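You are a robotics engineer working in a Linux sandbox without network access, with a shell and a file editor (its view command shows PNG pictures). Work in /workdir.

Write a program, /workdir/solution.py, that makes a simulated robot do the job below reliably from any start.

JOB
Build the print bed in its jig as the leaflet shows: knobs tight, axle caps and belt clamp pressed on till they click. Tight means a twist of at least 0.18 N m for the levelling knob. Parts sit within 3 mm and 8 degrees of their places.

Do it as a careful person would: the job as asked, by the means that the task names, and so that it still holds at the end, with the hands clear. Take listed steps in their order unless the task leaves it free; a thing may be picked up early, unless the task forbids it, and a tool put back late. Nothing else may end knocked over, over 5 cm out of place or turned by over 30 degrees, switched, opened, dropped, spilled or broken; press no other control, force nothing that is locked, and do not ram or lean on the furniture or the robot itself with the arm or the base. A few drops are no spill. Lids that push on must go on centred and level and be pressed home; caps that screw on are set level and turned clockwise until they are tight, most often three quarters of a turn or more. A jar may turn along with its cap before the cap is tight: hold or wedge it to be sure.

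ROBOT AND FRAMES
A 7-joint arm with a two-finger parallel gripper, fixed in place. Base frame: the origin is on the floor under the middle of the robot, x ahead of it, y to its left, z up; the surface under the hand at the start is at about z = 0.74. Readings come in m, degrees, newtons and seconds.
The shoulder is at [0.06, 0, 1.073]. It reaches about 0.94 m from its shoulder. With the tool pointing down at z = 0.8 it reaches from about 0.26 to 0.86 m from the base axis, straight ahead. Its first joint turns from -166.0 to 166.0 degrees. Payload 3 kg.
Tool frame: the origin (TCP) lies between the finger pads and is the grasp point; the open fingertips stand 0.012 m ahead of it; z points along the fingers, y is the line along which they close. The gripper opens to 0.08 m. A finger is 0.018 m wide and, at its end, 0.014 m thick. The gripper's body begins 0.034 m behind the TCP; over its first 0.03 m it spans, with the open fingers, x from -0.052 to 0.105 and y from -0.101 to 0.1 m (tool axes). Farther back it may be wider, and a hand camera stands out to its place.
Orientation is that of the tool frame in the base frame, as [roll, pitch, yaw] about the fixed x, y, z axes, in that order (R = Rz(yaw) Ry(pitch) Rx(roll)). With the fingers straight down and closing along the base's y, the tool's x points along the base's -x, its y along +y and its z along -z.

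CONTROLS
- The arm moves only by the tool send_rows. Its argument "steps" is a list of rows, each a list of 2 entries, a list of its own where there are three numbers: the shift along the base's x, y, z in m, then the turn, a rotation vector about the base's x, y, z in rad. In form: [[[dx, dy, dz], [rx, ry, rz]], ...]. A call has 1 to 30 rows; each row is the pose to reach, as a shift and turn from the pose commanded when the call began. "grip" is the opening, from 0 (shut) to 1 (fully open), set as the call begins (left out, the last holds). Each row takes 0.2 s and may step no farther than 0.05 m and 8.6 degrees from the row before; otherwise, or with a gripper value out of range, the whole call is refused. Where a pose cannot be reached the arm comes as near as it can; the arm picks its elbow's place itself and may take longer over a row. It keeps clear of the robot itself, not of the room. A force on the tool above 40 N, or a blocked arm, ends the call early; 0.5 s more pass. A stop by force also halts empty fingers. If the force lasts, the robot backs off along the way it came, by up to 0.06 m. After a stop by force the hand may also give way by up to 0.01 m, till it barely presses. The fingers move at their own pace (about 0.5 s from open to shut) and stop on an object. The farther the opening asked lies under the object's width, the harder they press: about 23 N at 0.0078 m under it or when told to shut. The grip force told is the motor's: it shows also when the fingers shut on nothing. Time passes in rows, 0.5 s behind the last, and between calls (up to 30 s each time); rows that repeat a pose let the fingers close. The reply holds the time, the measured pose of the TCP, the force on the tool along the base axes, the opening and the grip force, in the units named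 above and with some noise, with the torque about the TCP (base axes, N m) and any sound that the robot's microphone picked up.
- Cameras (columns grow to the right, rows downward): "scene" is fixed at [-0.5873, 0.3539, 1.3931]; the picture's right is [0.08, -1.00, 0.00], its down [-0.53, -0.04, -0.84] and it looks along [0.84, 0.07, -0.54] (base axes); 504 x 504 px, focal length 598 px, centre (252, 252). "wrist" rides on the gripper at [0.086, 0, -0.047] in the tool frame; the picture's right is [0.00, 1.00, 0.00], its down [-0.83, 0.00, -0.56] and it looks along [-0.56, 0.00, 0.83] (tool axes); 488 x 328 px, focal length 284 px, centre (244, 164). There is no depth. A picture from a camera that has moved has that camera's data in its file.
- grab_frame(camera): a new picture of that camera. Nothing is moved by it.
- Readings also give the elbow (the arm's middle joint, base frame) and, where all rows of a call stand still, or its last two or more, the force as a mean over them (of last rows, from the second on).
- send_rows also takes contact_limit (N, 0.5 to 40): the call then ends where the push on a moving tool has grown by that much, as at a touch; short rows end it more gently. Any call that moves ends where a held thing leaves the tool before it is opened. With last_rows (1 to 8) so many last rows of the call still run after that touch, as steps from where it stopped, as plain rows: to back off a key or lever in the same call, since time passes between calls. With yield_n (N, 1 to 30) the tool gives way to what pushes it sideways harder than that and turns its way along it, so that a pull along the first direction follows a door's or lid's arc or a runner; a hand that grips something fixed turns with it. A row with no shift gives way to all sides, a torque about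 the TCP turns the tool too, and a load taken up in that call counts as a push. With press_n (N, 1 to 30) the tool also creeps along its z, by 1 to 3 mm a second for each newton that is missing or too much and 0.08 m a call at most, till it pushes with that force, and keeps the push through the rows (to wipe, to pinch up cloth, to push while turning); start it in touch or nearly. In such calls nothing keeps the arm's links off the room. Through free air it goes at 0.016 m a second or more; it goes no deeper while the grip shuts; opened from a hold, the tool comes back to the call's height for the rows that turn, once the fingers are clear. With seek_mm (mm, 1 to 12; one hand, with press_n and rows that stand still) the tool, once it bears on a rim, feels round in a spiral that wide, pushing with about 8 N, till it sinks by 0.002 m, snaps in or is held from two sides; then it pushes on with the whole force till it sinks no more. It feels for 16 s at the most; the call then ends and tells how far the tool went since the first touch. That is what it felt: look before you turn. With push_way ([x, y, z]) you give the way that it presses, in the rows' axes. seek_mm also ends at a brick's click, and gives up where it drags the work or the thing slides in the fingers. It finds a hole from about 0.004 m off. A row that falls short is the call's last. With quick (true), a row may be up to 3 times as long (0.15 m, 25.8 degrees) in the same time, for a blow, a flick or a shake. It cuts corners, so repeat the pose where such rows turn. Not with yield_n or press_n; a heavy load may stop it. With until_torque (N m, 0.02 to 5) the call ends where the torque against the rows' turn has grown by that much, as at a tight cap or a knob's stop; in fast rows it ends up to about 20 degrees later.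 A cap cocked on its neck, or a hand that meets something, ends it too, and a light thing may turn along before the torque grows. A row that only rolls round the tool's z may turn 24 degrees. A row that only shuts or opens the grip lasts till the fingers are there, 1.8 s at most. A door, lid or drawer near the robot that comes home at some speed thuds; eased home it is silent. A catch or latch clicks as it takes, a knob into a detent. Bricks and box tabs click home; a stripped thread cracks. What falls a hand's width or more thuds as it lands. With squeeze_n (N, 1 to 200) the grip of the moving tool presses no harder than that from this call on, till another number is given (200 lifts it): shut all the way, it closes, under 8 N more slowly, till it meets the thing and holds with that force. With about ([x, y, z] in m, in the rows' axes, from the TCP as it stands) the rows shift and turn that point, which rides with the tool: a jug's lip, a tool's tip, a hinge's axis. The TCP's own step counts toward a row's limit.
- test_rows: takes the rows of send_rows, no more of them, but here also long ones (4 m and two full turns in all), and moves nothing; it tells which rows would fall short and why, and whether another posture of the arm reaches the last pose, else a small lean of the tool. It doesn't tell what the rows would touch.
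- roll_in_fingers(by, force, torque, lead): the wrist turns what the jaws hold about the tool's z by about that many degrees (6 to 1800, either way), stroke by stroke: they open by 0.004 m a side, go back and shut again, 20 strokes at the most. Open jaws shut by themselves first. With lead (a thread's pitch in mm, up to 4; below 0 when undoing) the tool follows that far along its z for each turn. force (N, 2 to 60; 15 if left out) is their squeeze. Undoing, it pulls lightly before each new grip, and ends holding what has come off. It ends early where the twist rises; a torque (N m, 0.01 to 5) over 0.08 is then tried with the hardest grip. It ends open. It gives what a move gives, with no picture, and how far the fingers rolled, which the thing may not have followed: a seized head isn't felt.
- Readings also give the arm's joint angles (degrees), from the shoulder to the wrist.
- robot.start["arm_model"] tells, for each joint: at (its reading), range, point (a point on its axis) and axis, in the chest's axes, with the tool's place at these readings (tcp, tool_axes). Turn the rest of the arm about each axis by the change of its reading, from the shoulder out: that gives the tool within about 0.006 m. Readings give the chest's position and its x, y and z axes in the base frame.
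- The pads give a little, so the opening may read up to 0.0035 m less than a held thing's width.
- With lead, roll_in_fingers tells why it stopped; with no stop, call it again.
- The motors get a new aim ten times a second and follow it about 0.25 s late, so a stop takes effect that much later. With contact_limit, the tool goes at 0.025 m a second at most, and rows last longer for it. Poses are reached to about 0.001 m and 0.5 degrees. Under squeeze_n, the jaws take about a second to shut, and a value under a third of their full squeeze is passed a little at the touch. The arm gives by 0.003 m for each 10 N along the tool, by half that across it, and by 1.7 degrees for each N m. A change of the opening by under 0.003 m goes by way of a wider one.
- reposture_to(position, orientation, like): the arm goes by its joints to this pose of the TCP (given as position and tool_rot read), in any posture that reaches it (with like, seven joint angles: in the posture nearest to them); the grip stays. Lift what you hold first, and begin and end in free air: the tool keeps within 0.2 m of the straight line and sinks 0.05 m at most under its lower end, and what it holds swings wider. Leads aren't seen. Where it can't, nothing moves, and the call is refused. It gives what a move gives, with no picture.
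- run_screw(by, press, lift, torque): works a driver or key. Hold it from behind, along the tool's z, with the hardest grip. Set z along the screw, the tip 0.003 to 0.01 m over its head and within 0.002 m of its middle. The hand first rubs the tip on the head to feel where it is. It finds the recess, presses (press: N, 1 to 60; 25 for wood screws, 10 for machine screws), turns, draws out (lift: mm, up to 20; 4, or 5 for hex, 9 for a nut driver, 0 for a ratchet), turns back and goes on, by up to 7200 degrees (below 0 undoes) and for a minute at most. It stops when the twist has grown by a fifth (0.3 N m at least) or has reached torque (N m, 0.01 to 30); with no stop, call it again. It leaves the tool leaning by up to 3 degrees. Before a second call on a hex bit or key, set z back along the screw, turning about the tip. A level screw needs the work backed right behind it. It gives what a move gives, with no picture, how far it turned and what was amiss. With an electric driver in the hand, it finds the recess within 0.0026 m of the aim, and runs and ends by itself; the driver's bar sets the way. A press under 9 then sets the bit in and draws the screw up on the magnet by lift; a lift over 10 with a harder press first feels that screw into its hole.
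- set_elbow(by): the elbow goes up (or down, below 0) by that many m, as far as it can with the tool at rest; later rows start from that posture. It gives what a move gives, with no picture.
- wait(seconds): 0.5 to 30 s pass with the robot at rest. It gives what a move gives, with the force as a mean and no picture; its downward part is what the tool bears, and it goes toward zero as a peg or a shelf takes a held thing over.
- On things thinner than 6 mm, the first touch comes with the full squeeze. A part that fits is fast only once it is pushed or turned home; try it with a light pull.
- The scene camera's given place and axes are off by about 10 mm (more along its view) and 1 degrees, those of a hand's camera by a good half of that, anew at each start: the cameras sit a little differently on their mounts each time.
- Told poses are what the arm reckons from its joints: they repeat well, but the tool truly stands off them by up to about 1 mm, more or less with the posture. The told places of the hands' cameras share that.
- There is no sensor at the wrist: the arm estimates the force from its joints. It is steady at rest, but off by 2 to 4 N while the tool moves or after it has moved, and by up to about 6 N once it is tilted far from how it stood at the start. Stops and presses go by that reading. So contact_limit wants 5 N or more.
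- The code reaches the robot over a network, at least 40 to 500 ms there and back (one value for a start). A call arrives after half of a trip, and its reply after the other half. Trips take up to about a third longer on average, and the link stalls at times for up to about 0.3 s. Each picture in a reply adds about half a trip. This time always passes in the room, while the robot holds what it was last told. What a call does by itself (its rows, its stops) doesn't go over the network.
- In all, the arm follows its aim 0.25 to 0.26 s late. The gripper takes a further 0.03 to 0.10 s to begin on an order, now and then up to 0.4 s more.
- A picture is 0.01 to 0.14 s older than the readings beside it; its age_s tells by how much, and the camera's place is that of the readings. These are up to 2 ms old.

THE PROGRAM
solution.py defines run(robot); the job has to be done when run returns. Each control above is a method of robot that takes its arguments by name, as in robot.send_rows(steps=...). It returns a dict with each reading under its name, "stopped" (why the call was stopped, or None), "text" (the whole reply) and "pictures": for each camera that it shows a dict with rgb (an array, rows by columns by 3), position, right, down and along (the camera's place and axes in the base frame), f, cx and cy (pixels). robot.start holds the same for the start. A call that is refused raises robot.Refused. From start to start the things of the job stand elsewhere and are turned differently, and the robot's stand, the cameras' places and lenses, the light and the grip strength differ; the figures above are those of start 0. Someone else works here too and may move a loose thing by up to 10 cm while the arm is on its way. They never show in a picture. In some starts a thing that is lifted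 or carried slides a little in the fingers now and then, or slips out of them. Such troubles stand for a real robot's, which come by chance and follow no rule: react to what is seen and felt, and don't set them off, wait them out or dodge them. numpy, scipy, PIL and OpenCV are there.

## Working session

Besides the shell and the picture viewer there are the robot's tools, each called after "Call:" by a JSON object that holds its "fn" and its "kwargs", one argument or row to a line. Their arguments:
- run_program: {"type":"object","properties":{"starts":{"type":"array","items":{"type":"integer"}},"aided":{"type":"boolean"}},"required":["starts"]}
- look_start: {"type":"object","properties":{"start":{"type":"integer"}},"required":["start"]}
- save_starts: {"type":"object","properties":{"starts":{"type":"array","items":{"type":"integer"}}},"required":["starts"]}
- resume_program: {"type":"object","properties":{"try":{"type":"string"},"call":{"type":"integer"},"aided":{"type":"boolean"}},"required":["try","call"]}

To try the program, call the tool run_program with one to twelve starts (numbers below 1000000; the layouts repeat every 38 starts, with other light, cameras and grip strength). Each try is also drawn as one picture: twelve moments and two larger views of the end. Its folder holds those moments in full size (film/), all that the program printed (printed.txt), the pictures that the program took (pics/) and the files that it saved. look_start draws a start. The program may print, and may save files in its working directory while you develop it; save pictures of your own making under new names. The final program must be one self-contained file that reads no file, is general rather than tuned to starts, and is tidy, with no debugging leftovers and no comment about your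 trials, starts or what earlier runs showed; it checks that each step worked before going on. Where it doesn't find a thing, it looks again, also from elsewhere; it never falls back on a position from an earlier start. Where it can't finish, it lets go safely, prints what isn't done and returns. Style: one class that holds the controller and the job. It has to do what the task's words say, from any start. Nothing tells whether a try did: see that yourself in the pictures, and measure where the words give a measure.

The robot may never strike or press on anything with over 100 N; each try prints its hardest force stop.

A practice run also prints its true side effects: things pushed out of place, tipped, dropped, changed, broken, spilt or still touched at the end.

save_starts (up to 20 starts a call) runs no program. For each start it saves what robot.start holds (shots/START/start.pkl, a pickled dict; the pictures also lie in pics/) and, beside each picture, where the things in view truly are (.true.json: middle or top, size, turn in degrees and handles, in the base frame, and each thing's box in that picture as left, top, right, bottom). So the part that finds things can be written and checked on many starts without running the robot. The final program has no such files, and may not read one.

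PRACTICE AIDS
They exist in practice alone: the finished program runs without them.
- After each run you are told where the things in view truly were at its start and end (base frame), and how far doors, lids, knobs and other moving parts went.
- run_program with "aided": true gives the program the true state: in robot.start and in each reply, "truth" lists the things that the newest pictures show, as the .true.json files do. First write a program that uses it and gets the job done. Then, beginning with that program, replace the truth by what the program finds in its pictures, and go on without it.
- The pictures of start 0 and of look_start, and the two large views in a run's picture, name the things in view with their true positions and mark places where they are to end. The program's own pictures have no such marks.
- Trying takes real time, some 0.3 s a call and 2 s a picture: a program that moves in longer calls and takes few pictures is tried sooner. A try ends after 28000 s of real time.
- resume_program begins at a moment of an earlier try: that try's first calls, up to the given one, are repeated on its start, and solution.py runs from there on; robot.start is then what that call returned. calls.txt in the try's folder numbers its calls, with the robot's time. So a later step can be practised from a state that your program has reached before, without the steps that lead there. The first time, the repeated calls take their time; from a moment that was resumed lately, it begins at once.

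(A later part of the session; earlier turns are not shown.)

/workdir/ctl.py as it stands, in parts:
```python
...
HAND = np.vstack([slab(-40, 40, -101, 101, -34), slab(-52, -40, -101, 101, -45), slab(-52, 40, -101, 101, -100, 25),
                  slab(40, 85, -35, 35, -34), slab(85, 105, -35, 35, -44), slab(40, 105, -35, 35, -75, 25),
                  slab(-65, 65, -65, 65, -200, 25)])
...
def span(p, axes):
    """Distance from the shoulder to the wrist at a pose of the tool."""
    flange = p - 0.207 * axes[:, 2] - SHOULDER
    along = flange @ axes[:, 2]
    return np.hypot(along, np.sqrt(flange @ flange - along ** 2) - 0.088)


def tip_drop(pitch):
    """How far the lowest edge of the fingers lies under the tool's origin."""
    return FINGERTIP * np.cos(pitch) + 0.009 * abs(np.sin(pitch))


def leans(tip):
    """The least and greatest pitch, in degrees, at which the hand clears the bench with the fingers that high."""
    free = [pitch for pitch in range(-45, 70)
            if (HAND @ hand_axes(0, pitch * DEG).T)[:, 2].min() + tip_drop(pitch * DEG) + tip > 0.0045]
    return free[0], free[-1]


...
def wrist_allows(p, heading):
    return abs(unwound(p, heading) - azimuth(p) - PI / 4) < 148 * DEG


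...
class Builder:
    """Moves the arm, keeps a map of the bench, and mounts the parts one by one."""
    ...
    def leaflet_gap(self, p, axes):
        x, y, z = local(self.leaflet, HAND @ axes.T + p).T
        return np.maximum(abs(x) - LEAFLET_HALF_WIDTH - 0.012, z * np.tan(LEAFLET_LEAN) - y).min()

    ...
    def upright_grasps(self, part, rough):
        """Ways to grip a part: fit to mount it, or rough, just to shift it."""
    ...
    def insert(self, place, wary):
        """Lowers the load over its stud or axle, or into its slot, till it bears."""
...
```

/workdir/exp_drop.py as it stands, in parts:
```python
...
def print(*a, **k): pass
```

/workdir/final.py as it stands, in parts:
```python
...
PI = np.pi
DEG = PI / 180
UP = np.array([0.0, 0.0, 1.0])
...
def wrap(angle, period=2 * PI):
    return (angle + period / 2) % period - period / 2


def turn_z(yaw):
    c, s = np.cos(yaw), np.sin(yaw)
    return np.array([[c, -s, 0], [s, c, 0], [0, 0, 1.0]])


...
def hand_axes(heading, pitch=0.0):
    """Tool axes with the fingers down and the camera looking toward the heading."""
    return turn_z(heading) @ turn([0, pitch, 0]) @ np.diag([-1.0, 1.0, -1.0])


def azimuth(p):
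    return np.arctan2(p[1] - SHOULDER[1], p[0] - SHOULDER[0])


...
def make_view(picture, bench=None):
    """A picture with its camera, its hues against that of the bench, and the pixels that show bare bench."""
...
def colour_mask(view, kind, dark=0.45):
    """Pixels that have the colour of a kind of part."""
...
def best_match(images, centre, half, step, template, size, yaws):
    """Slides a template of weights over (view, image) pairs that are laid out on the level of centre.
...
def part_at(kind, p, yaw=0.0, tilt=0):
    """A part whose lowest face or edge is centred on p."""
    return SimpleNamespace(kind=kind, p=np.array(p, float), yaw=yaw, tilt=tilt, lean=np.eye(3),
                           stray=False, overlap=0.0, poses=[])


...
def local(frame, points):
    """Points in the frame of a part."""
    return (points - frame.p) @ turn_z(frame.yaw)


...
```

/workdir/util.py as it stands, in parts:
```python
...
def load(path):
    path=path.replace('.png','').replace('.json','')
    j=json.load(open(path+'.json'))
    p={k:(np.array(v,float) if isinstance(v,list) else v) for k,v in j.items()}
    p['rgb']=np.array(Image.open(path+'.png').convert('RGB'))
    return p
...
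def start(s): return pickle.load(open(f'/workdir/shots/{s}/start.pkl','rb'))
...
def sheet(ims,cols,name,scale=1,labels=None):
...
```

Call:
{"fn": "run_program", "kwargs": {
  "starts": [104,106,108,110,111,112,113]
}}

```text
start 104: the program ran to its end; ended at 1161 s after 597 calls; force stops 1, the hardest at 40 N; side effects: none; picture: runs/027_start104/film.png
truly, at the start (base frame, m): cable guide middle [0.431, 0.498, 0.748], turned -148.0 degrees; long spacer middle [0.4, -0.17, 0.749], turned -95.0 degrees; long spacer middle [0.706, 0.084, 0.749], turned 141.0 degrees; long spacer middle [0.44, 0.4, 0.749], turned -13.0 degrees; short spacer middle [0.514, 0.569, 0.747], turned -114.0 degrees; bed carriage middle [0.686, 0.453, 0.755], turned 71.0 degrees; rail roller middle [0.506, -0.18, 0.745], turned -44.0 degrees; rail roller middle [0.677, -0.266, 0.745], turned 65.0 degrees; rail roller middle [0.345, 0.045, 0.745], turned 99.0 degrees; rail roller middle [0.695, -0.151, 0.745], turned 80.0 degrees; levelling knob middle [0.534, -0.107, 0.745], turned -113.0 degrees; axle cap middle [0.4, -0.041, 0.747], turned -86.0 degrees; levelling knob middle [0.623, -0.176, 0.745], turned -167.0 degrees; axle cap middle [0.681, -0.03, 0.747], turned -47.0 degrees; levelling knob middle [0.45, -0.258, 0.745], turned 132.0 degrees; axle cap middle [0.675, -0.098, 0.747], turned -135.0 degrees
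truly, at the end (base frame, m): cable guide middle [0.619, 0.109, 0.758], turned -91.0 degrees; bed carriage middle [0.538, 0.04, 0.783], turned 89.0 degrees; rail roller middle [0.563, 0.076, 0.783], turned 60.0 degrees; rail roller middle [0.515, 0.077, 0.783], turned -175.0 degrees; rail roller middle [0.562, 0.004, 0.783], turned 172.0 degrees; rail roller middle [0.514, 0.005, 0.783], turned -176.0 degrees; levelling knob middle [0.608, 0.109, 0.777], turned -136.0 degrees; axle cap middle [0.562, 0.004, 0.796], turned 3.0 degrees; levelling knob middle [0.467, -0.029, 0.777], turned 110.0 degrees; axle cap middle [0.562, 0.076, 0.796], turned 42.0 degrees; levelling knob middle [0.607, -0.031, 0.777], turned 112.0 degrees; axle cap middle [0.514, 0.005, 0.796], turned -31.0 degrees; levelling knob middle [0.469, 0.111, 0.777], turned -154.0 degrees; axle cap middle [0.514, 0.077, 0.796], turned -84.0 degrees; belt clamp middle [0.538, 0.04, 0.785], turned -91.0 degrees; heated bed middle [0.538, 0.04, 0.767], turned -91.0 degrees
Trying again: the fingers missed the knob.
The print bed is built.

start 106: the program ran to its end; ended at 2210 s after 1204 calls; force stops 0; side effects: none; picture: runs/027_start106/film.png
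truly, at the start (base frame, m): cable guide middle [0.533, 0.236, 0.748], turned -83.0 degrees; long spacer middle [0.488, 0.02, 0.749], turned -102.0 degrees; long spacer middle [0.434, 0.3, 0.749], turned -42.0 degrees; long spacer middle [0.552, 0.576, 0.749], turned -46.0 degrees; short spacer middle [0.507, 0.539, 0.747], turned -60.0 degrees; bed carriage middle [0.669, 0.367, 0.755], turned -77.0 degrees; rail roller middle [0.463, -0.267, 0.745], turned 55.0 degrees; rail roller middle [0.745, -0.191, 0.745], turned -81.0 degrees; rail roller middle [0.448, 0.134, 0.745], turned 122.0 degrees; rail roller middle [0.901, -0.213, 0.745], turned 163.0 degrees; levelling knob middle [0.575, -0.234, 0.745], turned -73.0 degrees; axle cap middle [0.583, 0.236, 0.747], turned 170.0 degrees; levelling knob middle [0.527, -0.11, 0.745], turned -76.0 degrees; axle cap middle [0.658, -0.156, 0.747], turned 165.0 degrees; levelling knob middle [0.719, -0.112, 0.745], turned 166.0 degrees; axle cap middle [0.696, -0.051, 0.747], turned 14.0 degrees
truly, at the end (base frame, m): cable guide middle [0.719, 0.159, 0.758], turned -91.0 degrees; long spacer middle [0.707, 0.02, 0.759], turned -103.0 degrees; bed carriage middle [0.638, 0.09, 0.783], turned -91.0 degrees; rail roller middle [0.613, 0.055, 0.783], turned -162.0 degrees; rail roller middle [0.662, 0.126, 0.783], turned 24.0 degrees; rail roller middle [0.661, 0.054, 0.783], turned -164.0 degrees; rail roller middle [0.901, -0.213, 0.745], turned 163.0 degrees; levelling knob middle [0.569, 0.161, 0.777], turned -93.0 degrees; axle cap middle [0.583, 0.236, 0.747], turned 170.0 degrees; levelling knob middle [0.707, 0.019, 0.777], turned -118.0 degrees; axle cap middle [0.658, -0.156, 0.747], turned 165.0 degrees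; levelling knob middle [0.567, 0.021, 0.777], turned 115.0 degrees; axle cap middle [0.696, -0.051, 0.747], turned 14.0 degrees; levelling knob middle [0.709, 0.159, 0.777], turned -6.0 degrees; axle cap middle [0.518, -0.248, 0.747], turned -111.0 degrees; belt clamp middle [0.638, 0.09, 0.785], turned -91.0 degrees
Trying again: the long spacer slipped out of the fingers.
Trying again: the roller slipped out of the fingers.
Trying again: the hand cannot get at the roller.
Trying again: the hand cannot get at the roller.
Trying again: the hand cannot get at the roller.
Trying again: the hand cannot get at the roller.
Trying again: the hand cannot get at the roller.
Trying again: the hand cannot get at the roller.
Trying again: the hand cannot get at the roller.
Trying again: the hand cannot get at the roller.
Trying again: the fingers missed the roller.
Trying again: the hand cannot get at the roller.
Trying again: the fingers missed the roller.
Trying again: the hand cannot get at the roller.
Trying again: the hand cannot get at the roller.
Trying again: the hand cannot get at the roller.
Stopped: the roller could not be mounted. Not done: roller, cap, cap, cap, cap.

start 108: the program ran to its end; ended at 1186 s after 625 calls; force stops 0; side effects: none; picture: runs/027_start108/film.png
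truly, at the start (base frame, m): cable guide middle [-0.009, 0.589, 0.748], turned 151.0 degrees; long spacer middle [0.064, 0.421, 0.749], turned 173.0 degrees; long spacer middle [0.154, 0.404, 0.749], turned -164.0 degrees; long spacer middle [0.081, 0.475, 0.749], turned -123.0 degrees; short spacer middle [0.229, 0.313, 0.747], turned -169.0 degrees; bed carriage middle [0.206, 0.582, 0.755], turned 135.0 degrees; rail roller middle [0.6, 0.24, 0.745], turned -119.0 degrees; rail roller middle [0.571, 0.465, 0.745], turned -138.0 degrees; rail roller middle [0.422, 0.223, 0.745], turned -92.0 degrees; rail roller middle [0.331, 0.153, 0.745], turned 13.0 degrees; levelling knob middle [0.794, 0.358, 0.745], turned -163.0 degrees; axle cap middle [0.42, 0.11, 0.747], turned 81.0 degrees; levelling knob middle [0.606, 0.027, 0.745], turned 88.0 degrees; axle cap middle [0.502, 0.317, 0.747], turned 115.0 degrees; levelling knob middle [0.47, 0.179, 0.745], turned -58.0 degrees; axle cap middle [0.272, 0.223, 0.747], turned -120.0 degrees
truly, at the end (base frame, m): cable guide middle [0.36, 0.515, 0.758], turned -46.0 degrees; bed carriage middle [0.352, 0.409, 0.783], turned 134.0 degrees; rail roller middle [0.31, 0.418, 0.783], turned -15.0 degrees; rail roller middle [0.394, 0.399, 0.783], turned -78.0 degrees; rail roller middle [0.344, 0.451, 0.783], turned 12.0 degrees; rail roller middle [0.36, 0.366, 0.783], turned 117.0 degrees; levelling knob middle [0.351, 0.31, 0.777], turned 121.0 degrees; axle cap middle [0.36, 0.366, 0.796], turned -162.0 degrees; levelling knob middle [0.451, 0.408, 0.777], turned 71.0 degrees; axle cap middle [0.344, 0.451, 0.796], turned -141.0 degrees; levelling knob middle [0.353, 0.508, 0.777], turned -121.0 degrees; axle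 cap middle [0.394, 0.4, 0.796], turned -32.0 degrees; levelling knob middle [0.253, 0.409, 0.777], turned -20.0 degrees; axle cap middle [0.309, 0.418, 0.796], turned -10.0 degrees; belt clamp middle [0.352, 0.409, 0.785], turned -45.0 degrees; heated bed middle [0.352, 0.409, 0.767], turned -45.0 degrees
Trying again: the fingers missed the guide.
Trying again: the carriage slid in the fingers.
Trying again: row 1 steps farther than a row can; nothing moved.
The print bed is built.

start 110: the program ran to its end; ended at 1132 s after 630 calls; force stops 0; side effects: none; picture: runs/027_start110/film.png
truly, at the start (base frame, m): cable guide middle [0.256, 0.52, 0.748], turned -86.0 degrees; long spacer middle [0.235, 0.465, 0.749], turned 27.0 degrees; long spacer middle [0.117, 0.655, 0.749], turned 167.0 degrees; long spacer middle [0.336, 0.556, 0.749], turned -101.0 degrees; short spacer middle [0.371, 0.626, 0.747], turned 136.0 degrees; bed carriage middle [0.294, 0.757, 0.755], turned 52.0 degrees; rail roller middle [0.708, 0.229, 0.745], turned -85.0 degrees; rail roller middle [0.469, 0.258, 0.745], turned 155.0 degrees; rail roller middle [0.589, 0.147, 0.745], turned 29.0 degrees; rail roller middle [0.684, 0.05, 0.745], turned 71.0 degrees; levelling knob middle [0.605, 0.378, 0.745], turned 3.0 degrees; axle cap middle [0.802, 0.117, 0.747], turned 126.0 degrees; levelling knob middle [0.675, 0.289, 0.745], turned 95.0 degrees; axle cap middle [0.703, 0.419, 0.747], turned -64.0 degrees; levelling knob middle [0.804, 0.429, 0.745], turned 31.0 degrees; axle cap middle [0.652, 0.549, 0.747], turned -108.0 degrees
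truly, at the end (base frame, m): cable guide middle [0.502, 0.586, 0.758], turned -46.0 degrees; long spacer middle [0.492, 0.38, 0.759], turned -4.0 degrees; long spacer middle [0.395, 0.481, 0.759], turned 122.0 degrees; long spacer middle [0.592, 0.478, 0.759], turned -116.0 degrees; bed carriage middle [0.493, 0.479, 0.783], turned -46.0 degrees; rail roller middle [0.535, 0.47, 0.783], turned 34.0 degrees; rail roller middle [0.485, 0.522, 0.783], turned -101.0 degrees; rail roller middle [0.501, 0.437, 0.783], turned 148.0 degrees; rail roller middle [0.451, 0.488, 0.783], turned -155.0 degrees; levelling knob middle [0.495, 0.578, 0.777], turned -38.0 degrees; axle cap middle [0.451, 0.488, 0.796], turned -115.0 degrees; levelling knob middle [0.593, 0.478, 0.777], turned 51.0 degrees; axle cap middle [0.501, 0.436, 0.796], turned 40.0 degrees; levelling knob middle [0.395, 0.48, 0.777], turned -148.0 degrees; axle cap middle [0.485, 0.522, 0.796], turned -169.0 degrees; levelling knob middle [0.493, 0.38, 0.777], turned 61.0 degrees
Trying again: the cap slid in the fingers.
The print bed is built.

start 111: the program ran to its end; ended at 1404 s after 674 calls; force stops 0; side effects: none; picture: runs/027_start111/film.png
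truly, at the start (base frame, m): cable guide middle [0.345, 0.447, 0.748], turned -113.0 degrees; long spacer middle [0.489, 0.533, 0.749], turned 64.0 degrees; long spacer middle [0.572, 0.291, 0.749], turned -5.0 degrees; long spacer middle [0.467, 0.336, 0.749], turned -35.0 degrees; short spacer middle [0.447, 0.288, 0.747], turned -65.0 degrees; bed carriage middle [0.633, 0.435, 0.755], turned 168.0 degrees; rail roller middle [0.361, -0.305, 0.745], turned 94.0 degrees; rail roller middle [0.343, -0.13, 0.745], turned -85.0 degrees; rail roller middle [0.338, -0.232, 0.745], turned -105.0 degrees; rail roller middle [0.409, -0.152, 0.745], turned 20.0 degrees; levelling knob middle [0.396, -0.234, 0.745], turned 166.0 degrees; axle cap middle [0.556, -0.386, 0.747], turned -100.0 degrees; levelling knob middle [0.623, -0.26, 0.745], turned 107.0 degrees; axle cap middle [0.691, -0.136, 0.747], turned 114.0 degrees; levelling knob middle [0.771, -0.219, 0.745], turned -97.0 degrees; axle cap middle [0.474, -0.199, 0.747], turned -123.0 degrees
truly, at the end (base frame, m): cable guide middle [0.619, 0.109, 0.758], turned -91.0 degrees; long spacer middle [0.468, 0.111, 0.759], turned 19.0 degrees; long spacer middle [0.467, -0.029, 0.759], turned -146.0 degrees; bed carriage middle [0.538, 0.041, 0.783], turned 89.0 degrees; rail roller middle [0.514, 0.077, 0.783], turned -131.0 degrees; rail roller middle [0.561, 0.004, 0.783], turned 34.0 degrees; rail roller middle [0.513, 0.005, 0.783], turned 31.0 degrees; rail roller middle [0.562, 0.076, 0.783], turned 140.0 degrees; levelling knob middle [0.607, -0.03, 0.777], turned 148.0 degrees; axle cap middle [0.514, 0.077, 0.796], turned 63.0 degrees; levelling knob middle [0.467, -0.029, 0.777], turned 110.0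 degrees; axle cap middle [0.562, 0.004, 0.796], turned -146.0 degrees; levelling knob middle [0.468, 0.111, 0.777], turned 179.0 degrees; axle cap middle [0.514, 0.005, 0.796], turned -4.0 degrees; levelling knob middle [0.608, 0.109, 0.777], turned -72.0 degrees; axle cap middle [0.562, 0.076, 0.796], turned -33.0 degrees
Trying again: the guide slipped out of the fingers.
Trying again: the long spacer slipped out of the fingers.
Trying again: the carriage slipped out of the fingers.
Trying again: the roller slid in the fingers.
The print bed is built.

start 112: the program ran to its end; ended at 1256 s after 647 calls; force stops 0; side effects: none; picture: runs/027_start112/film.png
truly, at the start (base frame, m): cable guide middle [0.445, 0.499, 0.748], turned 88.0 degrees; long spacer middle [0.691, 0.309, 0.749], turned -95.0 degrees; long spacer middle [0.498, 0.275, 0.749], turned 170.0 degrees; long spacer middle [0.43, 0.312, 0.749], turned 127.0 degrees; short spacer middle [0.608, 0.249, 0.747], turned 130.0 degrees; bed carriage middle [0.626, 0.479, 0.755], turned -132.0 degrees; rail roller middle [0.5, 0.225, 0.745], turned -177.0 degrees; rail roller middle [0.521, -0.179, 0.745], turned -121.0 degrees; rail roller middle [0.409, -0.155, 0.745], turned 94.0 degrees; rail roller middle [0.466, -0.144, 0.745], turned -77.0 degrees; levelling knob middle [0.397, 0.146, 0.745], turned -64.0 degrees; axle cap middle [0.432, -0.361, 0.747], turned -138.0 degrees; levelling knob middle [0.401, -0.242, 0.745], turned 138.0 degrees; axle cap middle [0.331, -0.084, 0.747], turned -130.0 degrees; levelling knob middle [0.37, 0.05, 0.745], turned 39.0 degrees; axle cap middle [0.509, -0.091, 0.747], turned -128.0 degrees
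truly, at the end (base frame, m): cable guide middle [0.618, 0.16, 0.758], turned -90.0 degrees; bed carriage middle [0.537, 0.09, 0.783], turned -90.0 degrees; rail roller middle [0.561, 0.126, 0.783], turned -177.0 degrees; rail roller middle [0.513, 0.054, 0.783], turned -17.0 degrees; rail roller middle [0.513, 0.126, 0.783], turned -146.0 degrees; rail roller middle [0.561, 0.054, 0.783], turned 28.0 degrees; levelling knob middle [0.608, 0.16, 0.777], turned -165.0 degrees; axle cap middle [0.513, 0.054, 0.796], turned -4.0 degrees; levelling knob middle [0.468, 0.161, 0.777], turned 121.0 degrees; axle cap middle [0.561, 0.054, 0.796], turned -25.0 degrees; levelling knob middle [0.467, 0.021, 0.777], turned -33.0 degrees; axle cap middle [0.561, 0.126, 0.796], turned -24.0 degrees; levelling knob middle [0.607, 0.02, 0.777], turned -34.0 degrees; axle cap middle [0.513, 0.126, 0.796], turned 109.0 degrees; belt clamp middle [0.537, 0.09, 0.785], turned -91.0 degrees; heated bed middle [0.538, 0.09, 0.767], turned -90.0 degrees
The print bed is built.

start 113: the program ran to its end; ended at 1174 s after 627 calls; force stops 0; side effects: none; picture: runs/027_start113/film.png
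truly, at the start (base frame, m): cable guide middle [0.197, 0.577, 0.748], turned 63.0 degrees; long spacer middle [0.475, 0.622, 0.749], turned -105.0 degrees; long spacer middle [0.177, 0.363, 0.749], turned -173.0 degrees; long spacer middle [0.108, 0.493, 0.749], turned -162.0 degrees; short spacer middle [0.226, 0.389, 0.747], turned 111.0 degrees; bed carriage middle [0.034, 0.74, 0.755], turned 166.0 degrees; rail roller middle [0.359, 0.276, 0.745], turned -16.0 degrees; rail roller middle [0.423, 0.332, 0.745], turned 158.0 degrees; rail roller middle [0.469, 0.188, 0.745], turned -19.0 degrees; rail roller middle [0.635, 0.332, 0.745], turned 141.0 degrees; levelling knob middle [0.677, 0.139, 0.745], turned -32.0 degrees; axle cap middle [0.167, 0.467, 0.747], turned 27.0 degrees; levelling knob middle [0.526, 0.549, 0.745], turned 105.0 degrees; axle cap middle [0.381, 0.201, 0.747], turned -57.0 degrees; levelling knob middle [0.448, 0.254, 0.745], turned -139.0 degrees; axle cap middle [0.226, 0.312, 0.747], turned 35.0 degrees
truly, at the end (base frame, m): cable guide middle [0.359, 0.586, 0.758], turned -45.0 degrees; long spacer middle [0.451, 0.479, 0.759], turned -120.0 degrees; long spacer middle [0.252, 0.479, 0.759], turned 157.0 degrees; bed carriage middle [0.352, 0.48, 0.783], turned 135.0 degrees; rail roller middle [0.394, 0.471, 0.783], turned 74.0 degrees; rail roller middle [0.343, 0.522, 0.783], turned -112.0 degrees; rail roller middle [0.36, 0.437, 0.783], turned 86.0 degrees; rail roller middle [0.309, 0.488, 0.783], turned -115.0 degrees; levelling knob middle [0.253, 0.48, 0.777], turned -54.0 degrees; axle cap middle [0.343, 0.522, 0.796], turned 86.0 degrees; levelling knob middle [0.352, 0.578, 0.777], turned 8.0 degrees; axle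 cap middle [0.36, 0.437, 0.796], turned -27.0 degrees; levelling knob middle [0.351, 0.38, 0.777], turned 176.0 degrees; axle cap middle [0.394, 0.471, 0.796], turned 109.0 degrees; levelling knob middle [0.451, 0.479, 0.777], turned 171.0 degrees; axle cap middle [0.309, 0.488, 0.796], turned -148.0 degrees
The print bed is built.
```

```bash
cd /workdir && ls shots | wc -l; ls shots/30 shots/30/pics 2>/dev/null | head; python3 - <<'EOF'
import json,glob,numpy as np
R=[]
for s in range(38):
    seen={}
    for f in glob.glob(f'shots/{s}/**/*.true.json',recursive=True):
        d=json.load(open(f))
        d=d if isinstance(d,list) else d.get('things',d)
        for t in d:
            p=t.get('middle') or t.get('top')
            seen[(t['name'],tuple(np.round(p,3)))]=1
    for (n,p) in seen:
        R.append((np.hypot(p[0]-0.06,p[1]),s,n,[float(x) for x in p]))
R.sort(reverse=True)
for r in [r for r in R if 'leaflet' not in r[2] and 'holder' not in r[2] and 'stand' not in r[2]][:22]: print(round(r[0],3),*r[1:])
print([ (round(r[0],3),r[1],r[2]) for r in R[-6:]], len(R))
EOF
ls runs/027_start106; tail -30 runs/027_start106/calls.txt | cut -c1-200
```

```text
38
shots/30:
pics
start.pkl

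shots/30/pics:
000_scene.json
000_scene.png
000_scene.true.json
000_wrist.json
000_wrist.png
calls.txt
film
film.png
pics
printed.txt
solution.py
1175 2159.1 s grab_frame
1176 2162.7 s send_rows
1177 2162.8 s grab_frame
1178 2167.1 s send_rows
1179 2167.2 s grab_frame
1180 2170.2 s send_rows
1181 2170.3 s grab_frame
1182 2173.4 s send_rows
1183 2173.5 s grab_frame
1184 2176.4 s send_rows
1185 2176.5 s grab_frame
1186 2179.2 s send_rows
1187 2179.3 s grab_frame
1188 2182.5 s send_rows
1189 2182.5 s grab_frame
1190 2185.5 s send_rows
1191 2185.6 s grab_frame
1192 2188.5 s send_rows
1193 2188.6 s grab_frame
1194 2191.5 s send_rows
1195 2191.6 s grab_frame
1196 2194.3 s send_rows
1197 2194.4 s grab_frame
1198 2199.9 s send_rows
1199 2200.0 s grab_frame
1200 2202.5 s send_rows
1201 2202.6 s grab_frame
1202 2205.9 s send_rows
1203 2206.0 s grab_frame
1204 2210.4 s send_rowsTraceback (most recent call last):
  File "<stdin>", line 10, in <module>
    return _wrapfunc(a, 'round', decimals=decimals, out=out)
    return _wrapit(obj, method, *args, **kwds)
    result = getattr(arr, method)(*args, **kwds)
TypeError: unsupported operand type(s) for *: 'NoneType' and 'float'
```

View /workdir/runs/027_start106/film.png

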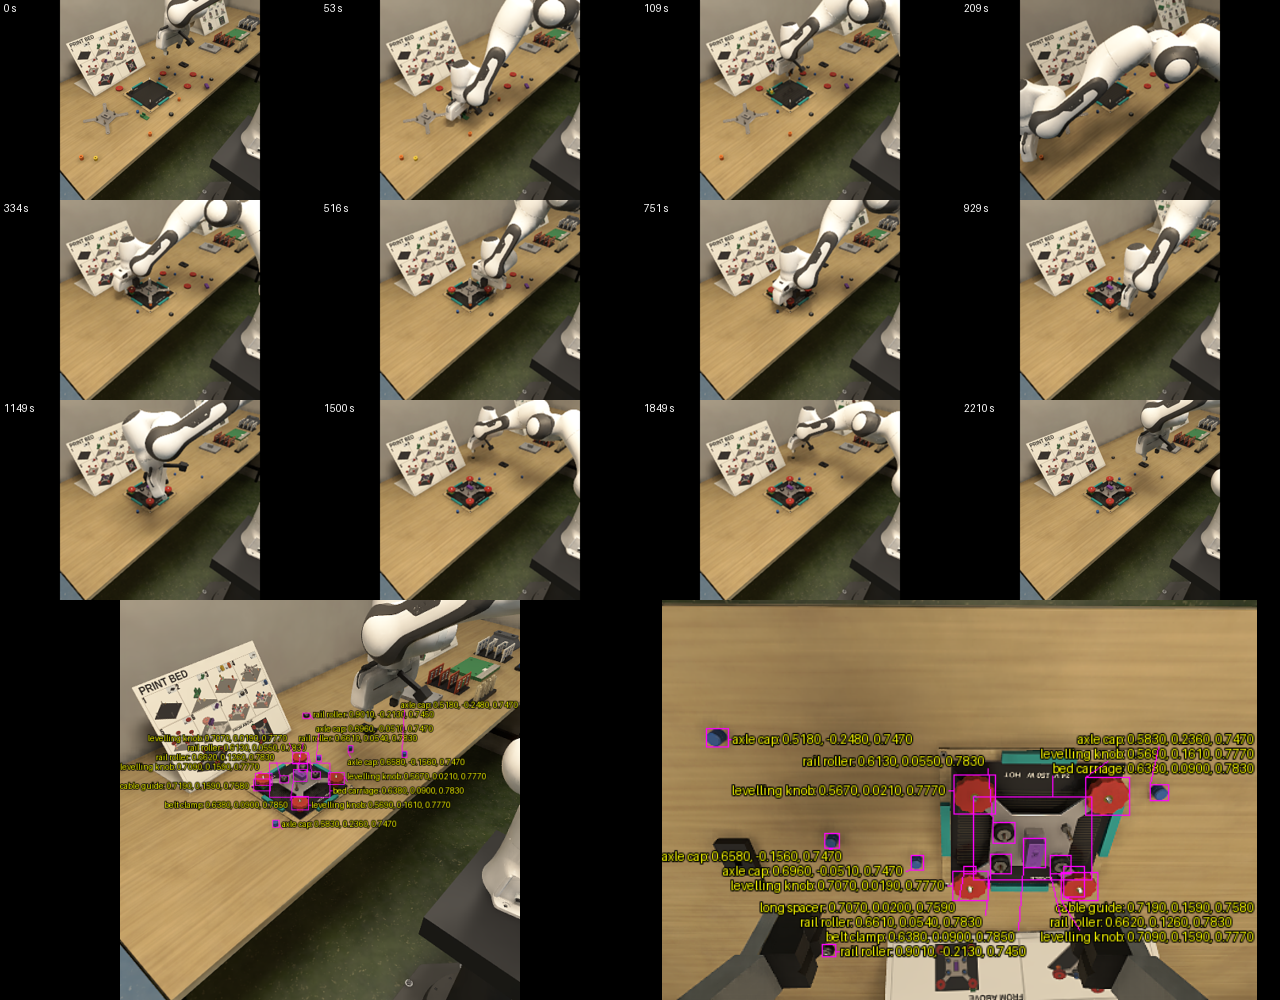

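```bash
cd /workdir && python3 - <<'EOF'
import json,glob,numpy as np
R=[];L={}
for s in range(38):
    seen={}
    for f in glob.glob(f'shots/{s}/**/*.true.json',recursive=True):
        d=json.load(open(f))
        if s==30 and 'scene' in f: print([ {k:v for k,v in t.items() if k!='box'} for t in d if not any(w in t['name'] for w in ('knob','cap','spacer','roller'))])
        for t in d:
            p=t.get('middle') or t.get('top')
            if p is None: continue
            seen[(t['name'],tuple(np.round(p,3)))]=1
    for (n,p) in seen:
        R.append((np.hypot(p[0]-0.06,p[1]),s,n,[float(x) for x in p]))
R.sort(reverse=True)
for r in [r for r in R if 'leaflet' not in r[2] and 'holder' not in r[2] and 'stand' not in r[2]][:16]: print(round(r[0],3),*r[1:])
print([ (round(float(r[0]),3),r[1],r[2]) for r in R[-6:]], len(R))
EOF
ls runs/027_start106/pics | tail -4; ls runs/027_start106/pics | wc -l; cat devutil.py
```

```text
997_wrist.json
997_wrist.png
999_wrist.json
999_wrist.png
796
from util import *
import importlib, sys
src=open('/workdir/vis.py').read()+open('/workdir/ctl.py').read()
exec(src, globals())
np.set_printoptions(suppress=True, precision=2, linewidth=200)
def log(*a): print(*a)
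def loadrun(name):
    D=pickle.load(open(f'/workdir/runs/{name}/pics.pkl','rb')); B=SimpleNamespace(**D['b'])
    def V(i):
        e=D['pics'][i]; pic=dict(e['pic'])
        if pic['rgb'].ndim<3: pic['rgb']=cv2.imdecode(pic['rgb'],1)
        v=make_view(pic,B.bench); v.load=e.get('load'); v.truth=e.get('truth')
        v.tcp=np.array(e['state']['position'],float); v.tool=v.axes@MOUNT.T
        v.pos=v.tcp+v.tool@B.eye[0]; v.axes=v.tool@B.eye[1]; v.width=e['state']['gripper_width']; v.n=e['n']
        return v
    return B,V,D
def draw(v,solids,S=4,box_=None,img=None,col=(0,255,255)):
    im=cv2.resize(v.rgb.astype(np.uint8),None,fx=S,fy=S,interpolation=cv2.INTER_CUBIC) if img is None else img
    if solids:
        l=outline(v,solids,1.5); px=outline_pixels(v,solids,l)
        for u in px: cv2.circle(im,tuple(np.round((u+.5)*S-.5).astype(int)),1,col,-1)
    if box_: x0,y0,x1,y1=box_; im=im[y0*S:y1*S,x0*S:x1*S]
    return imTraceback (most recent call last):
  File "<stdin>", line 9, in <module>
AttributeError: 'str' object has no attribute 'get'
```

```bash
cd /workdir && head -c 400 shots/30/pics/000_scene.true.json; echo; python3 - <<'EOF'
import json,glob,numpy as np
R=[];L={}
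for s in range(38):
    seen={}
    for f in glob.glob(f'shots/{s}/**/*.true.json',recursive=True):
        d=json.load(open(f))
        if isinstance(d,dict): d=[v for v in d.values() if isinstance(v,list) and v and isinstance(v[0],dict)]; d=d[0] if d else []
        if s==30 and 'scene' in f: print([ {k:v for k,v in t.items() if k!='box'} for t in d if not any(w in t['name'] for w in ('knob','cap','spacer','roller'))])
        for t in d:
            p=t.get('middle') or t.get('top')
            if p is None: continue
            seen[(t['name'],tuple(np.round(p,3)))]=1
    for (n,p) in seen:
        R.append((np.hypot(p[0]-0.06,p[1]),s,n,[float(x) for x in p]))
R.sort(reverse=True)
for r in [r for r in R if 'leaflet' not in r[2] and 'holder' not in r[2] and 'stand' not in r[2]][:16]: print(round(r[0],3),*r[1:])
print([ (round(float(r[0]),3),r[1],r[2]) for r in R[-6:]], len(R))
EOF
```

```text
{"time_s": 0.0, "things": [{"name": "cable guide", "centre": [0.533, 0.236, 0.748], "size": [0.022, 0.043, 0.016], "yaw": -83.0, "tilt": 0, "foot_top_z": [0.74, 0.756], "box": [195, 292, 222, 314]}, {"name": "long spacer", "centre": [0.488, 0.02, 0.749], "size": [0.016, 0.016, 0.018], "yaw": -102.0, "tilt": 0, "foot_top_z": [0.74, 0.758], "box": [290, 236, 298, 248]}, {"name": "long spacer", "cent
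[{'name': 'cable guide', 'centre': [0.533, 0.236, 0.748], 'size': [0.022, 0.043, 0.016], 'yaw': -83.0, 'tilt': 0, 'foot_top_z': [0.74, 0.756]}, {'name': 'bed carriage', 'centre': [0.669, 0.367, 0.755], 'size': [0.16, 0.16, 0.03], 'yaw': -77.0, 'tilt': 0, 'foot_top_z': [0.74, 0.769]}]
[] 0
```

```bash
cd /workdir && python3 - <<'EOF'
import json,glob,numpy as np
R=[];L={}
for s in range(38):
    seen={}
    for f in glob.glob(f'shots/{s}/**/*.true.json',recursive=True):
        d=json.load(open(f))['things']
        for t in d:
            seen[(t['name'],tuple(np.round(t['centre'],3)))]=1
    for (n,p) in seen:
        R.append((np.hypot(p[0]-0.06,p[1]),s,n,[float(x) for x in p]))
R.sort(reverse=True)
for r in R[:16]: print(round(r[0],3),*r[1:])
print([ (round(float(r[0]),3),r[1],r[2]) for r in R[-6:]], len(R))
print([r for r in R if r[1]==30 and 'roller' in r[2]])
EOF
python3 - <<'EOF'
import sys; sys.path.insert(0,'/workdir')
import glob,re
from util import *
from PIL import Image
fs=sorted(glob.glob('/workdir/runs/027_start106/pics/*_wrist.png'),key=lambda f:int(f.split('/')[-1].split('_')[0]))
n=[int(f.split('/')[-1].split('_')[0]) for f in fs]
print(n[55:110])
EOF
cat util.py | head -30
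```

```text
0.868 30 rail roller [0.901, -0.213, 0.745]
0.859 34 levelling knob [0.804, 0.429, 0.745]
0.857 1 bed carriage [0.73, 0.534, 0.755]
0.849 13 axle cap [0.901, -0.118, 0.747]
0.832 17 axle cap [0.862, 0.221, 0.747]
0.831 31 short spacer [0.088, 0.831, 0.747]
0.83 19 bed carriage [0.209, 0.817, 0.755]
0.83 11 axle cap [0.822, 0.33, 0.747]
0.83 2 cable guide [0.582, 0.645, 0.748]
0.829 9 bed carriage [0.203, 0.817, 0.755]
0.821 26 rail roller [0.711, 0.501, 0.745]
0.821 11 rail roller [0.753, 0.441, 0.745]
0.821 3 cable guide [0.12, 0.819, 0.748]
0.817 19 cable guide [0.007, 0.815, 0.748]
0.817 32 levelling knob [0.794, 0.358, 0.745]
0.81 9 short spacer [0.318, 0.768, 0.747]
[(0.291, 7, 'rail roller'), (0.291, 0, 'long spacer'), (0.289, 28, 'rail roller'), (0.284, 36, 'axle cap'), (0.255, 29, 'long spacer'), (0.249, 29, 'long spacer')] 608
[(np.float64(0.8675540328993924), 30, 'rail roller', [0.901, -0.213, 0.745]), (np.float64(0.7111300865523832), 30, 'rail roller', [0.745, -0.191, 0.745]), (np.float64(0.48342321003443767), 30, 'rail roller', [0.463, -0.267, 0.745]), (np.float64(0.41048751503547587), 30, 'rail roller', [0.448, 0.134, 0.745])]
[446, 526, 528, 530, 535, 541, 543, 549, 554, 556, 564, 566, 568, 570, 572, 575, 580, 585, 587, 592, 597, 599, 601, 604, 606, 608, 610, 612, 614, 616, 618, 620, 622, 624, 626, 628, 631, 633, 635, 637, 639, 641, 643, 645, 647, 649, 651, 653, 655, 657, 659, 661, 664, 666, 668]
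import json, pickle, glob, numpy as np, cv2
from PIL import Image
def load(path):
    path=path.replace('.png','').replace('.json','')
    j=json.load(open(path+'.json'))
    p={k:(np.array(v,float) if isinstance(v,list) else v) for k,v in j.items()}
    p['rgb']=np.array(Image.open(path+'.png').convert('RGB'))
    return p
def ray(p,u,v): return p['along']+p['right']*(u-p['cx'])/p['f']+p['down']*(v-p['cy'])/p['f']
def hit(p,u,v,z):
    d=ray(p,u,v); return p['position']+d*(z-p['position'][2])/d[2]
def proj(p,X):
    d=np.asarray(X,float)-p['position']; z=d@p['along']
    return np.stack([p['cx']+p['f']*(d@p['right'])/z,p['cy']+p['f']*(d@p['down'])/z],-1)
def start(s): return pickle.load(open(f'/workdir/shots/{s}/start.pkl','rb'))
def truth(s): return json.load(open(f'/workdir/shots/{s}/pics/000_scene.true.json'))['things']
def sheet(ims,cols,name,scale=1,labels=None):
    ims=[cv2.resize(i,None,fx=scale,fy=scale,interpolation=cv2.INTER_CUBIC) if scale!=1 else i.copy() for i in ims]
    if labels:
        for i,l in zip(ims,labels): cv2.putText(i,str(l),(4,16),0,0.55,(255,255,0),2)
    h=max(i.shape[0] for i in ims); w=max(i.shape[1] for i in ims)
    rows=(len(ims)+cols-1)//cols
    out=np.zeros((rows*h,cols*w,3),np.uint8)
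    for k,i in enumerate(ims):
        if i.ndim==2: i=np.dstack([i]*3)
        out[k//cols*h:k//cols*h+i.shape[0],k%cols*w:k%cols*w+i.shape[1]]=i
    Image.fromarray(out).save('/workdir/v/'+name+'.png')
```

```bash
cd /workdir && cat > t24.py <<'EOF'
from devutil import *
import glob
fs=sorted(glob.glob('/workdir/runs/027_start106/pics/*_wrist.png'),key=lambda f:int(f.split('/')[-1].split('_')[0]))
N={int(f.split('/')[-1].split('_')[0]):f for f in fs}
print(list(N)[:16])
v=make_view(load(N[14]))
print(v.pos)
score,p,yaw=best_match([(v, colour_mask(v, "carriage"))], np.array([0.86,0.09,0.74]), 0.15, 0.003, leaflet_template, 0.24, -PI/2+np.arange(-20, 21) * DEG)
print(score,p,yaw/DEG)
class R: start=start(30)
b=Builder(R); b.leaflet=part_at('leaflet',p,yaw); b.jig=b.bed=part_at('bed',[0.638,0.09,0.74],0)
part=part_at('roller',[0.901,-0.213,0.74]); print(local(b.leaflet,part.p), azimuth(part.p)/DEG)
for g in b.upright_grasps(part,True):
    ax=hand_axes(g.heading,g.pitch)
    if span(g.p,ax)<0.715: print(round(wrap(g.heading)/DEG),round(g.pitch/DEG),wrist_allows(g.p,g.heading),round(b.leaflet_gap(g.p,ax),3),round(span(g.p,ax),3))
ims=[load(N[k])['rgb'] for k in (14,599,601,604)]
sheet(ims,2,'a')
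EOF
python3 t24.py; sed -n 594,606p runs/027_start106/calls.txt
```

```text
[0, 2, 5, 7, 10, 12, 15, 17, 20, 22, 25, 27, 30, 32, 35, 41]
594 1065.2 s grab_frame
595 1068.1 s send_rows
596 1068.2 s grab_frame
597 1071.1 s send_rows
598 1071.2 s grab_frame
599 1073.9 s send_rows
600 1074.0 s grab_frame
601 1079.5 s send_rows
602 1079.5 s grab_frame
603 1082.0 s send_rows
604 1082.1 s grab_frame
605 1085.4 s send_rows
606 1085.5 s grab_frameTraceback (most recent call last):
  File "/workdir/t24.py", line 6, in <module>
    v=make_view(load(N[14]))
                     ~^^^^
KeyError: 14
```

View /workdir/v/a.png

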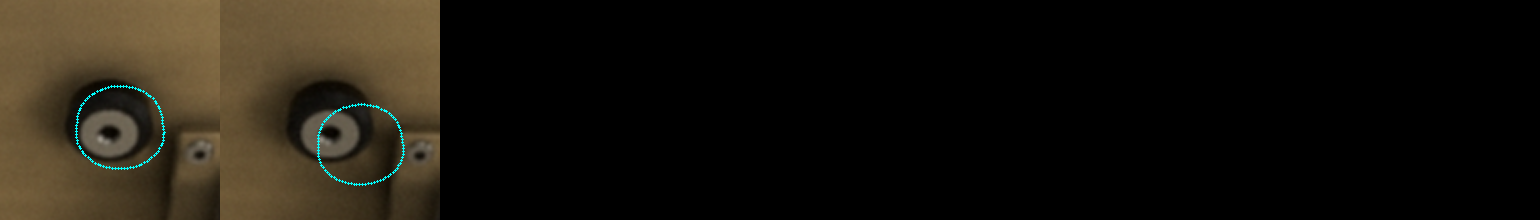

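```bash
cd /workdir && sed -i 's/N\[14\]/N[17]/; s/for k in (14,599,601,604)/for k in (17,599,601,604)/' t24.py && python3 t24.py
```

```text
[0, 2, 5, 7, 10, 12, 15, 17, 20, 22, 25, 27, 30, 32, 35, 41]
[0.57 0.08 1.12]
0.8580857515335083 [0.85 0.1  0.74] -87.0
[0.31 0.03 0.  ] -14.212439047438028
150 32 True -0.026 0.708
165 32 True -0.015 0.706
-180 32 False -0.011 0.708
-165 32 False 0.012 0.715
```

View /workdir/v/a.png

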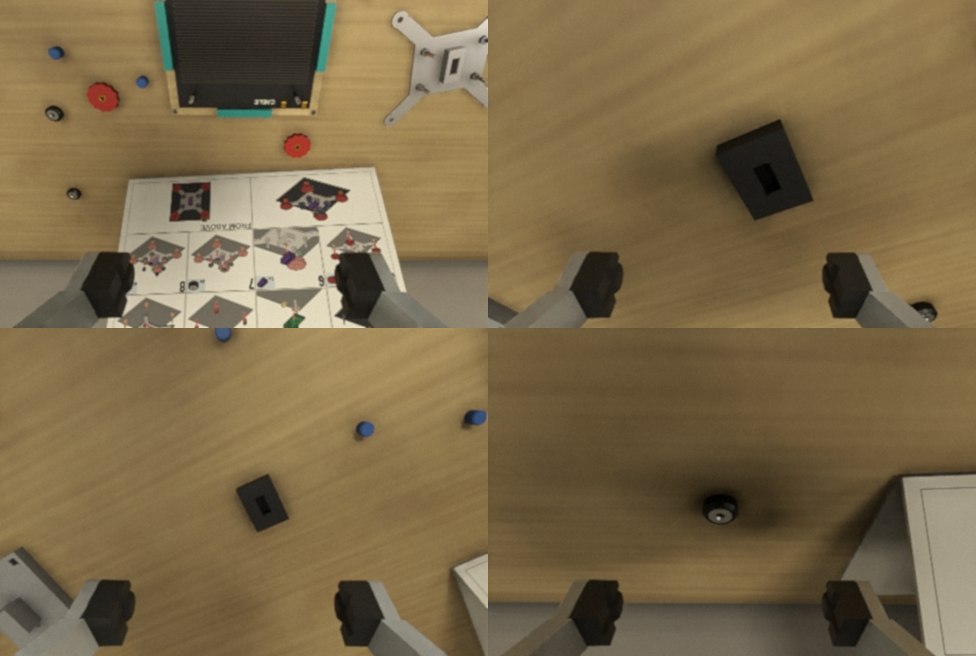

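```bash
cd /workdir && cat > t25.py <<'EOF'
from devutil import *
class R: start=start(30)
b=Builder(R); b.leaflet=part_at('leaflet',[0.85,0.1,0.74],-87*DEG); b.jig=b.bed=part_at('bed',[0.638,0.09,0.74],0)
part=part_at('roller',[0.901,-0.213,0.74])
print([ (t,leans(t/1000)) for t in (1,2,3,4,6)])
for pitch in (-32,-28,32,40,44):
  for h in ((-60,-45,-30,-15,0) if pitch<0 else (150,165,172,179)):
    row=[]
    for side in (0,12,24):
        hd=h*DEG; q=pitch*DEG
        p=part.p+turn_z(hd)@np.array([5*np.sin(q),side*np.sign(pitch),2])/1000+UP*tip_drop(q); ax=hand_axes(hd,q)
        row.append(f"{b.leaflet_gap(p,ax):.3f}/{span(p,ax):.3f}")
    print(pitch,h,wrist_allows(p,hd),*row, round((HAND@ax.T+p)[:,2].min()-0.74,4))
EOF
python3 t25.py; grep -n "farther" -r runs/0*/log.txt | cut -c1-200 | head
```

```text
[(1, (-28, 50)), (2, (-28, 50)), (3, (-29, 51)), (4, (-29, 52)), (6, (-31, 54))]
-32 -60 True -0.035/0.729 -0.027/0.720 -0.016/0.711 -0.0014
-32 -45 True -0.017/0.716 -0.009/0.710 -0.001/0.703 -0.0014
-32 -30 True -0.024/0.708 -0.014/0.705 -0.004/0.702 -0.0014
-32 -15 True -0.013/0.706 -0.005/0.706 0.003/0.706 -0.0014
-32 0 True -0.010/0.708 0.001/0.711 0.013/0.714 -0.0014
-28 -60 True -0.031/0.734 -0.025/0.725 -0.015/0.717 0.0064
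-28 -45 True -0.017/0.722 -0.009/0.715 -0.001/0.709 0.0064
-28 -30 True -0.023/0.715 -0.013/0.711 -0.003/0.708 0.0064
-28 -15 True -0.014/0.712 -0.005/0.712 0.004/0.712 0.0064
-28 0 True -0.010/0.714 0.002/0.717 0.013/0.721 0.0064
32 150 True -0.024/0.708 -0.014/0.705 -0.006/0.702 0.0246
32 165 True -0.013/0.706 -0.005/0.706 0.003/0.706 0.0246
32 172 True -0.010/0.706 -0.001/0.708 0.009/0.709 0.0246
32 179 False -0.010/0.708 0.001/0.711 0.012/0.714 0.0246
40 150 True -0.024/0.699 -0.016/0.696 -0.008/0.693 0.0173
40 165 True -0.014/0.698 -0.005/0.697 0.002/0.698 0.0173
40 172 True -0.010/0.698 -0.001/0.699 0.008/0.701 0.0173
40 179 False -0.007/0.699 0.001/0.702 0.012/0.705 0.0173
44 150 True -0.024/0.697 -0.017/0.694 -0.010/0.691 0.0131
44 165 True -0.015/0.696 -0.006/0.695 0.002/0.696 0.0131
44 172 True -0.010/0.696 -0.001/0.697 0.008/0.699 0.0131
44 179 False -0.003/0.696 0.002/0.699 0.012/0.702 0.0131
```

```bash
cd /workdir && awk '$1>560 {printf "%s", ($4=="grab_frame"?"p":($4=="send_rows"?"s":"X")); if ($1%50==0) printf " %d\n",$1}' runs/027_start106/calls.txt; echo; cat runs/027_start108/printed.txt; head -c 600 runs/027_start106/pics/604_wrist.json
```

```text
spspspspspspspspspspspspspspspspspspspsp 600
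spspspspspspspspspspspspspspspspspspspspspspspspsp 650
spspspspspspspspspspspspspspspspspspspspspspspspsp 700
spspspspspspspspspspspspspspspspspspspspspspspspsp 750
spspspspspspspspspspspspXspspspspspspspspspspspsps 800
pspspspspspspspspspspspspspXspspspspspspspspspspsp 850
spspspspspspspspspspspspspspspspspXspspspspspspsps 900
pspspspspspspspspspspspspspspspspspspspspspspspsps 950
pspspsssssXspspspspspspspspspspspspspspspspspspsps 1000
pspspspspspspXspspspspspspspspspsssssXspspspspspsp 1050
spspspspspspspspspspspspspspspspspspspspspspspspsp 1100
spspspspspspspspspspspspspspspspspspspspspspspXsps 1150
pspspspspspspspspspspspspspspspspspspspspspspspsps 1200
psps
Trying again: the fingers missed the guide.
Trying again: the carriage slid in the fingers.
Trying again: row 1 steps farther than a row can; nothing moved.
The print bed is built.
{"position": [0.7622, -0.209, 0.8488], "right": [-0.0004, 1.0, -0.0032], "down": [0.6505, 0.0026, 0.7595], "along": [0.7595, -0.0018, -0.6505], "f": 283.8, "cx": 244.0, "cy": 164.0, "age_s": 0.015}
```

```bash
cd /workdir && cat > t26.py <<'EOF'
from util import *
import sys,glob
run=sys.argv[1]; want=eval(sys.argv[2])
fs=glob.glob(f'/workdir/runs/{run}/pics/*_wrist.png')
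N={int(f.split('/')[-1].split('_')[0]):f for f in fs}
ks=[min(N,key=lambda n:abs(n-k)) for k in want]
sheet([load(N[k])['rgb'] for k in ks],int(sys.argv[3]),'a',float(sys.argv[4]),ks)
print(ks,[np.round(load(N[k])['position'],3).tolist() for k in ks], max(N))
EOF
python3 t26.py 027_start106 '[992,997,999,1000,1002,1004]' 3 0.8; ls runs/027_start106/pics | sed 's/_.*//' | sort -n | uniq | tail -150 | tr '\n' ' '
```

```text
[991, 997, 999, 999, 1003, 1003] [[0.534, -0.316, 1.027], [0.529, 0.215, 1.03], [0.551, 0.393, 1.025], [0.551, 0.393, 1.025], [0.573, -0.256, 1.029], [0.573, -0.256, 1.029]] 1272
954 956 958 960 962 964 966 968 970 972 974 976 979 981 983 985 987 989 991 993 995 997 999 1001 1003 1005 1007 1009 1011 1013 1015 1017 1019 1027 1030 1032 1034 1036 1038 1040 1042 1044 1046 1048 1050 1052 1054 1056 1058 1060 1062 1064 1066 1068 1070 1072 1074 1076 1078 1082 1084 1086 1088 1090 1092 1094 1096 1098 1106 1108 1110 1112 1114 1116 1118 1120 1122 1124 1126 1129 1131 1133 1135 1137 1139 1141 1143 1145 1147 1149 1151 1153 1155 1157 1159 1161 1163 1165 1167 1169 1171 1173 1175 1177 1179 1181 1183 1186 1188 1190 1192 1194 1196 1198 1200 1202 1204 1206 1208 1210 1212 1214 1217 1219 1221 1223 1225 1227 1229 1231 1233 1235 1237 1239 1241 1243 1245 1248 1250 1252 1254 1256 1258 1260 1262 1264 1266 1268 1270 1272 
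```

```bash
cd /workdir && python3 t26.py 027_start106 '[1015,1017,1019,1094,1096,1098]' 3 0.8
```

```text
[1015, 1017, 1019, 1094, 1096, 1098] [[0.553, -0.187, 1.008], [0.548, -0.013, 1.008], [0.578, -0.107, 1.036], [0.553, -0.187, 1.007], [0.548, -0.013, 1.008], [0.578, -0.107, 1.036]] 1272
```

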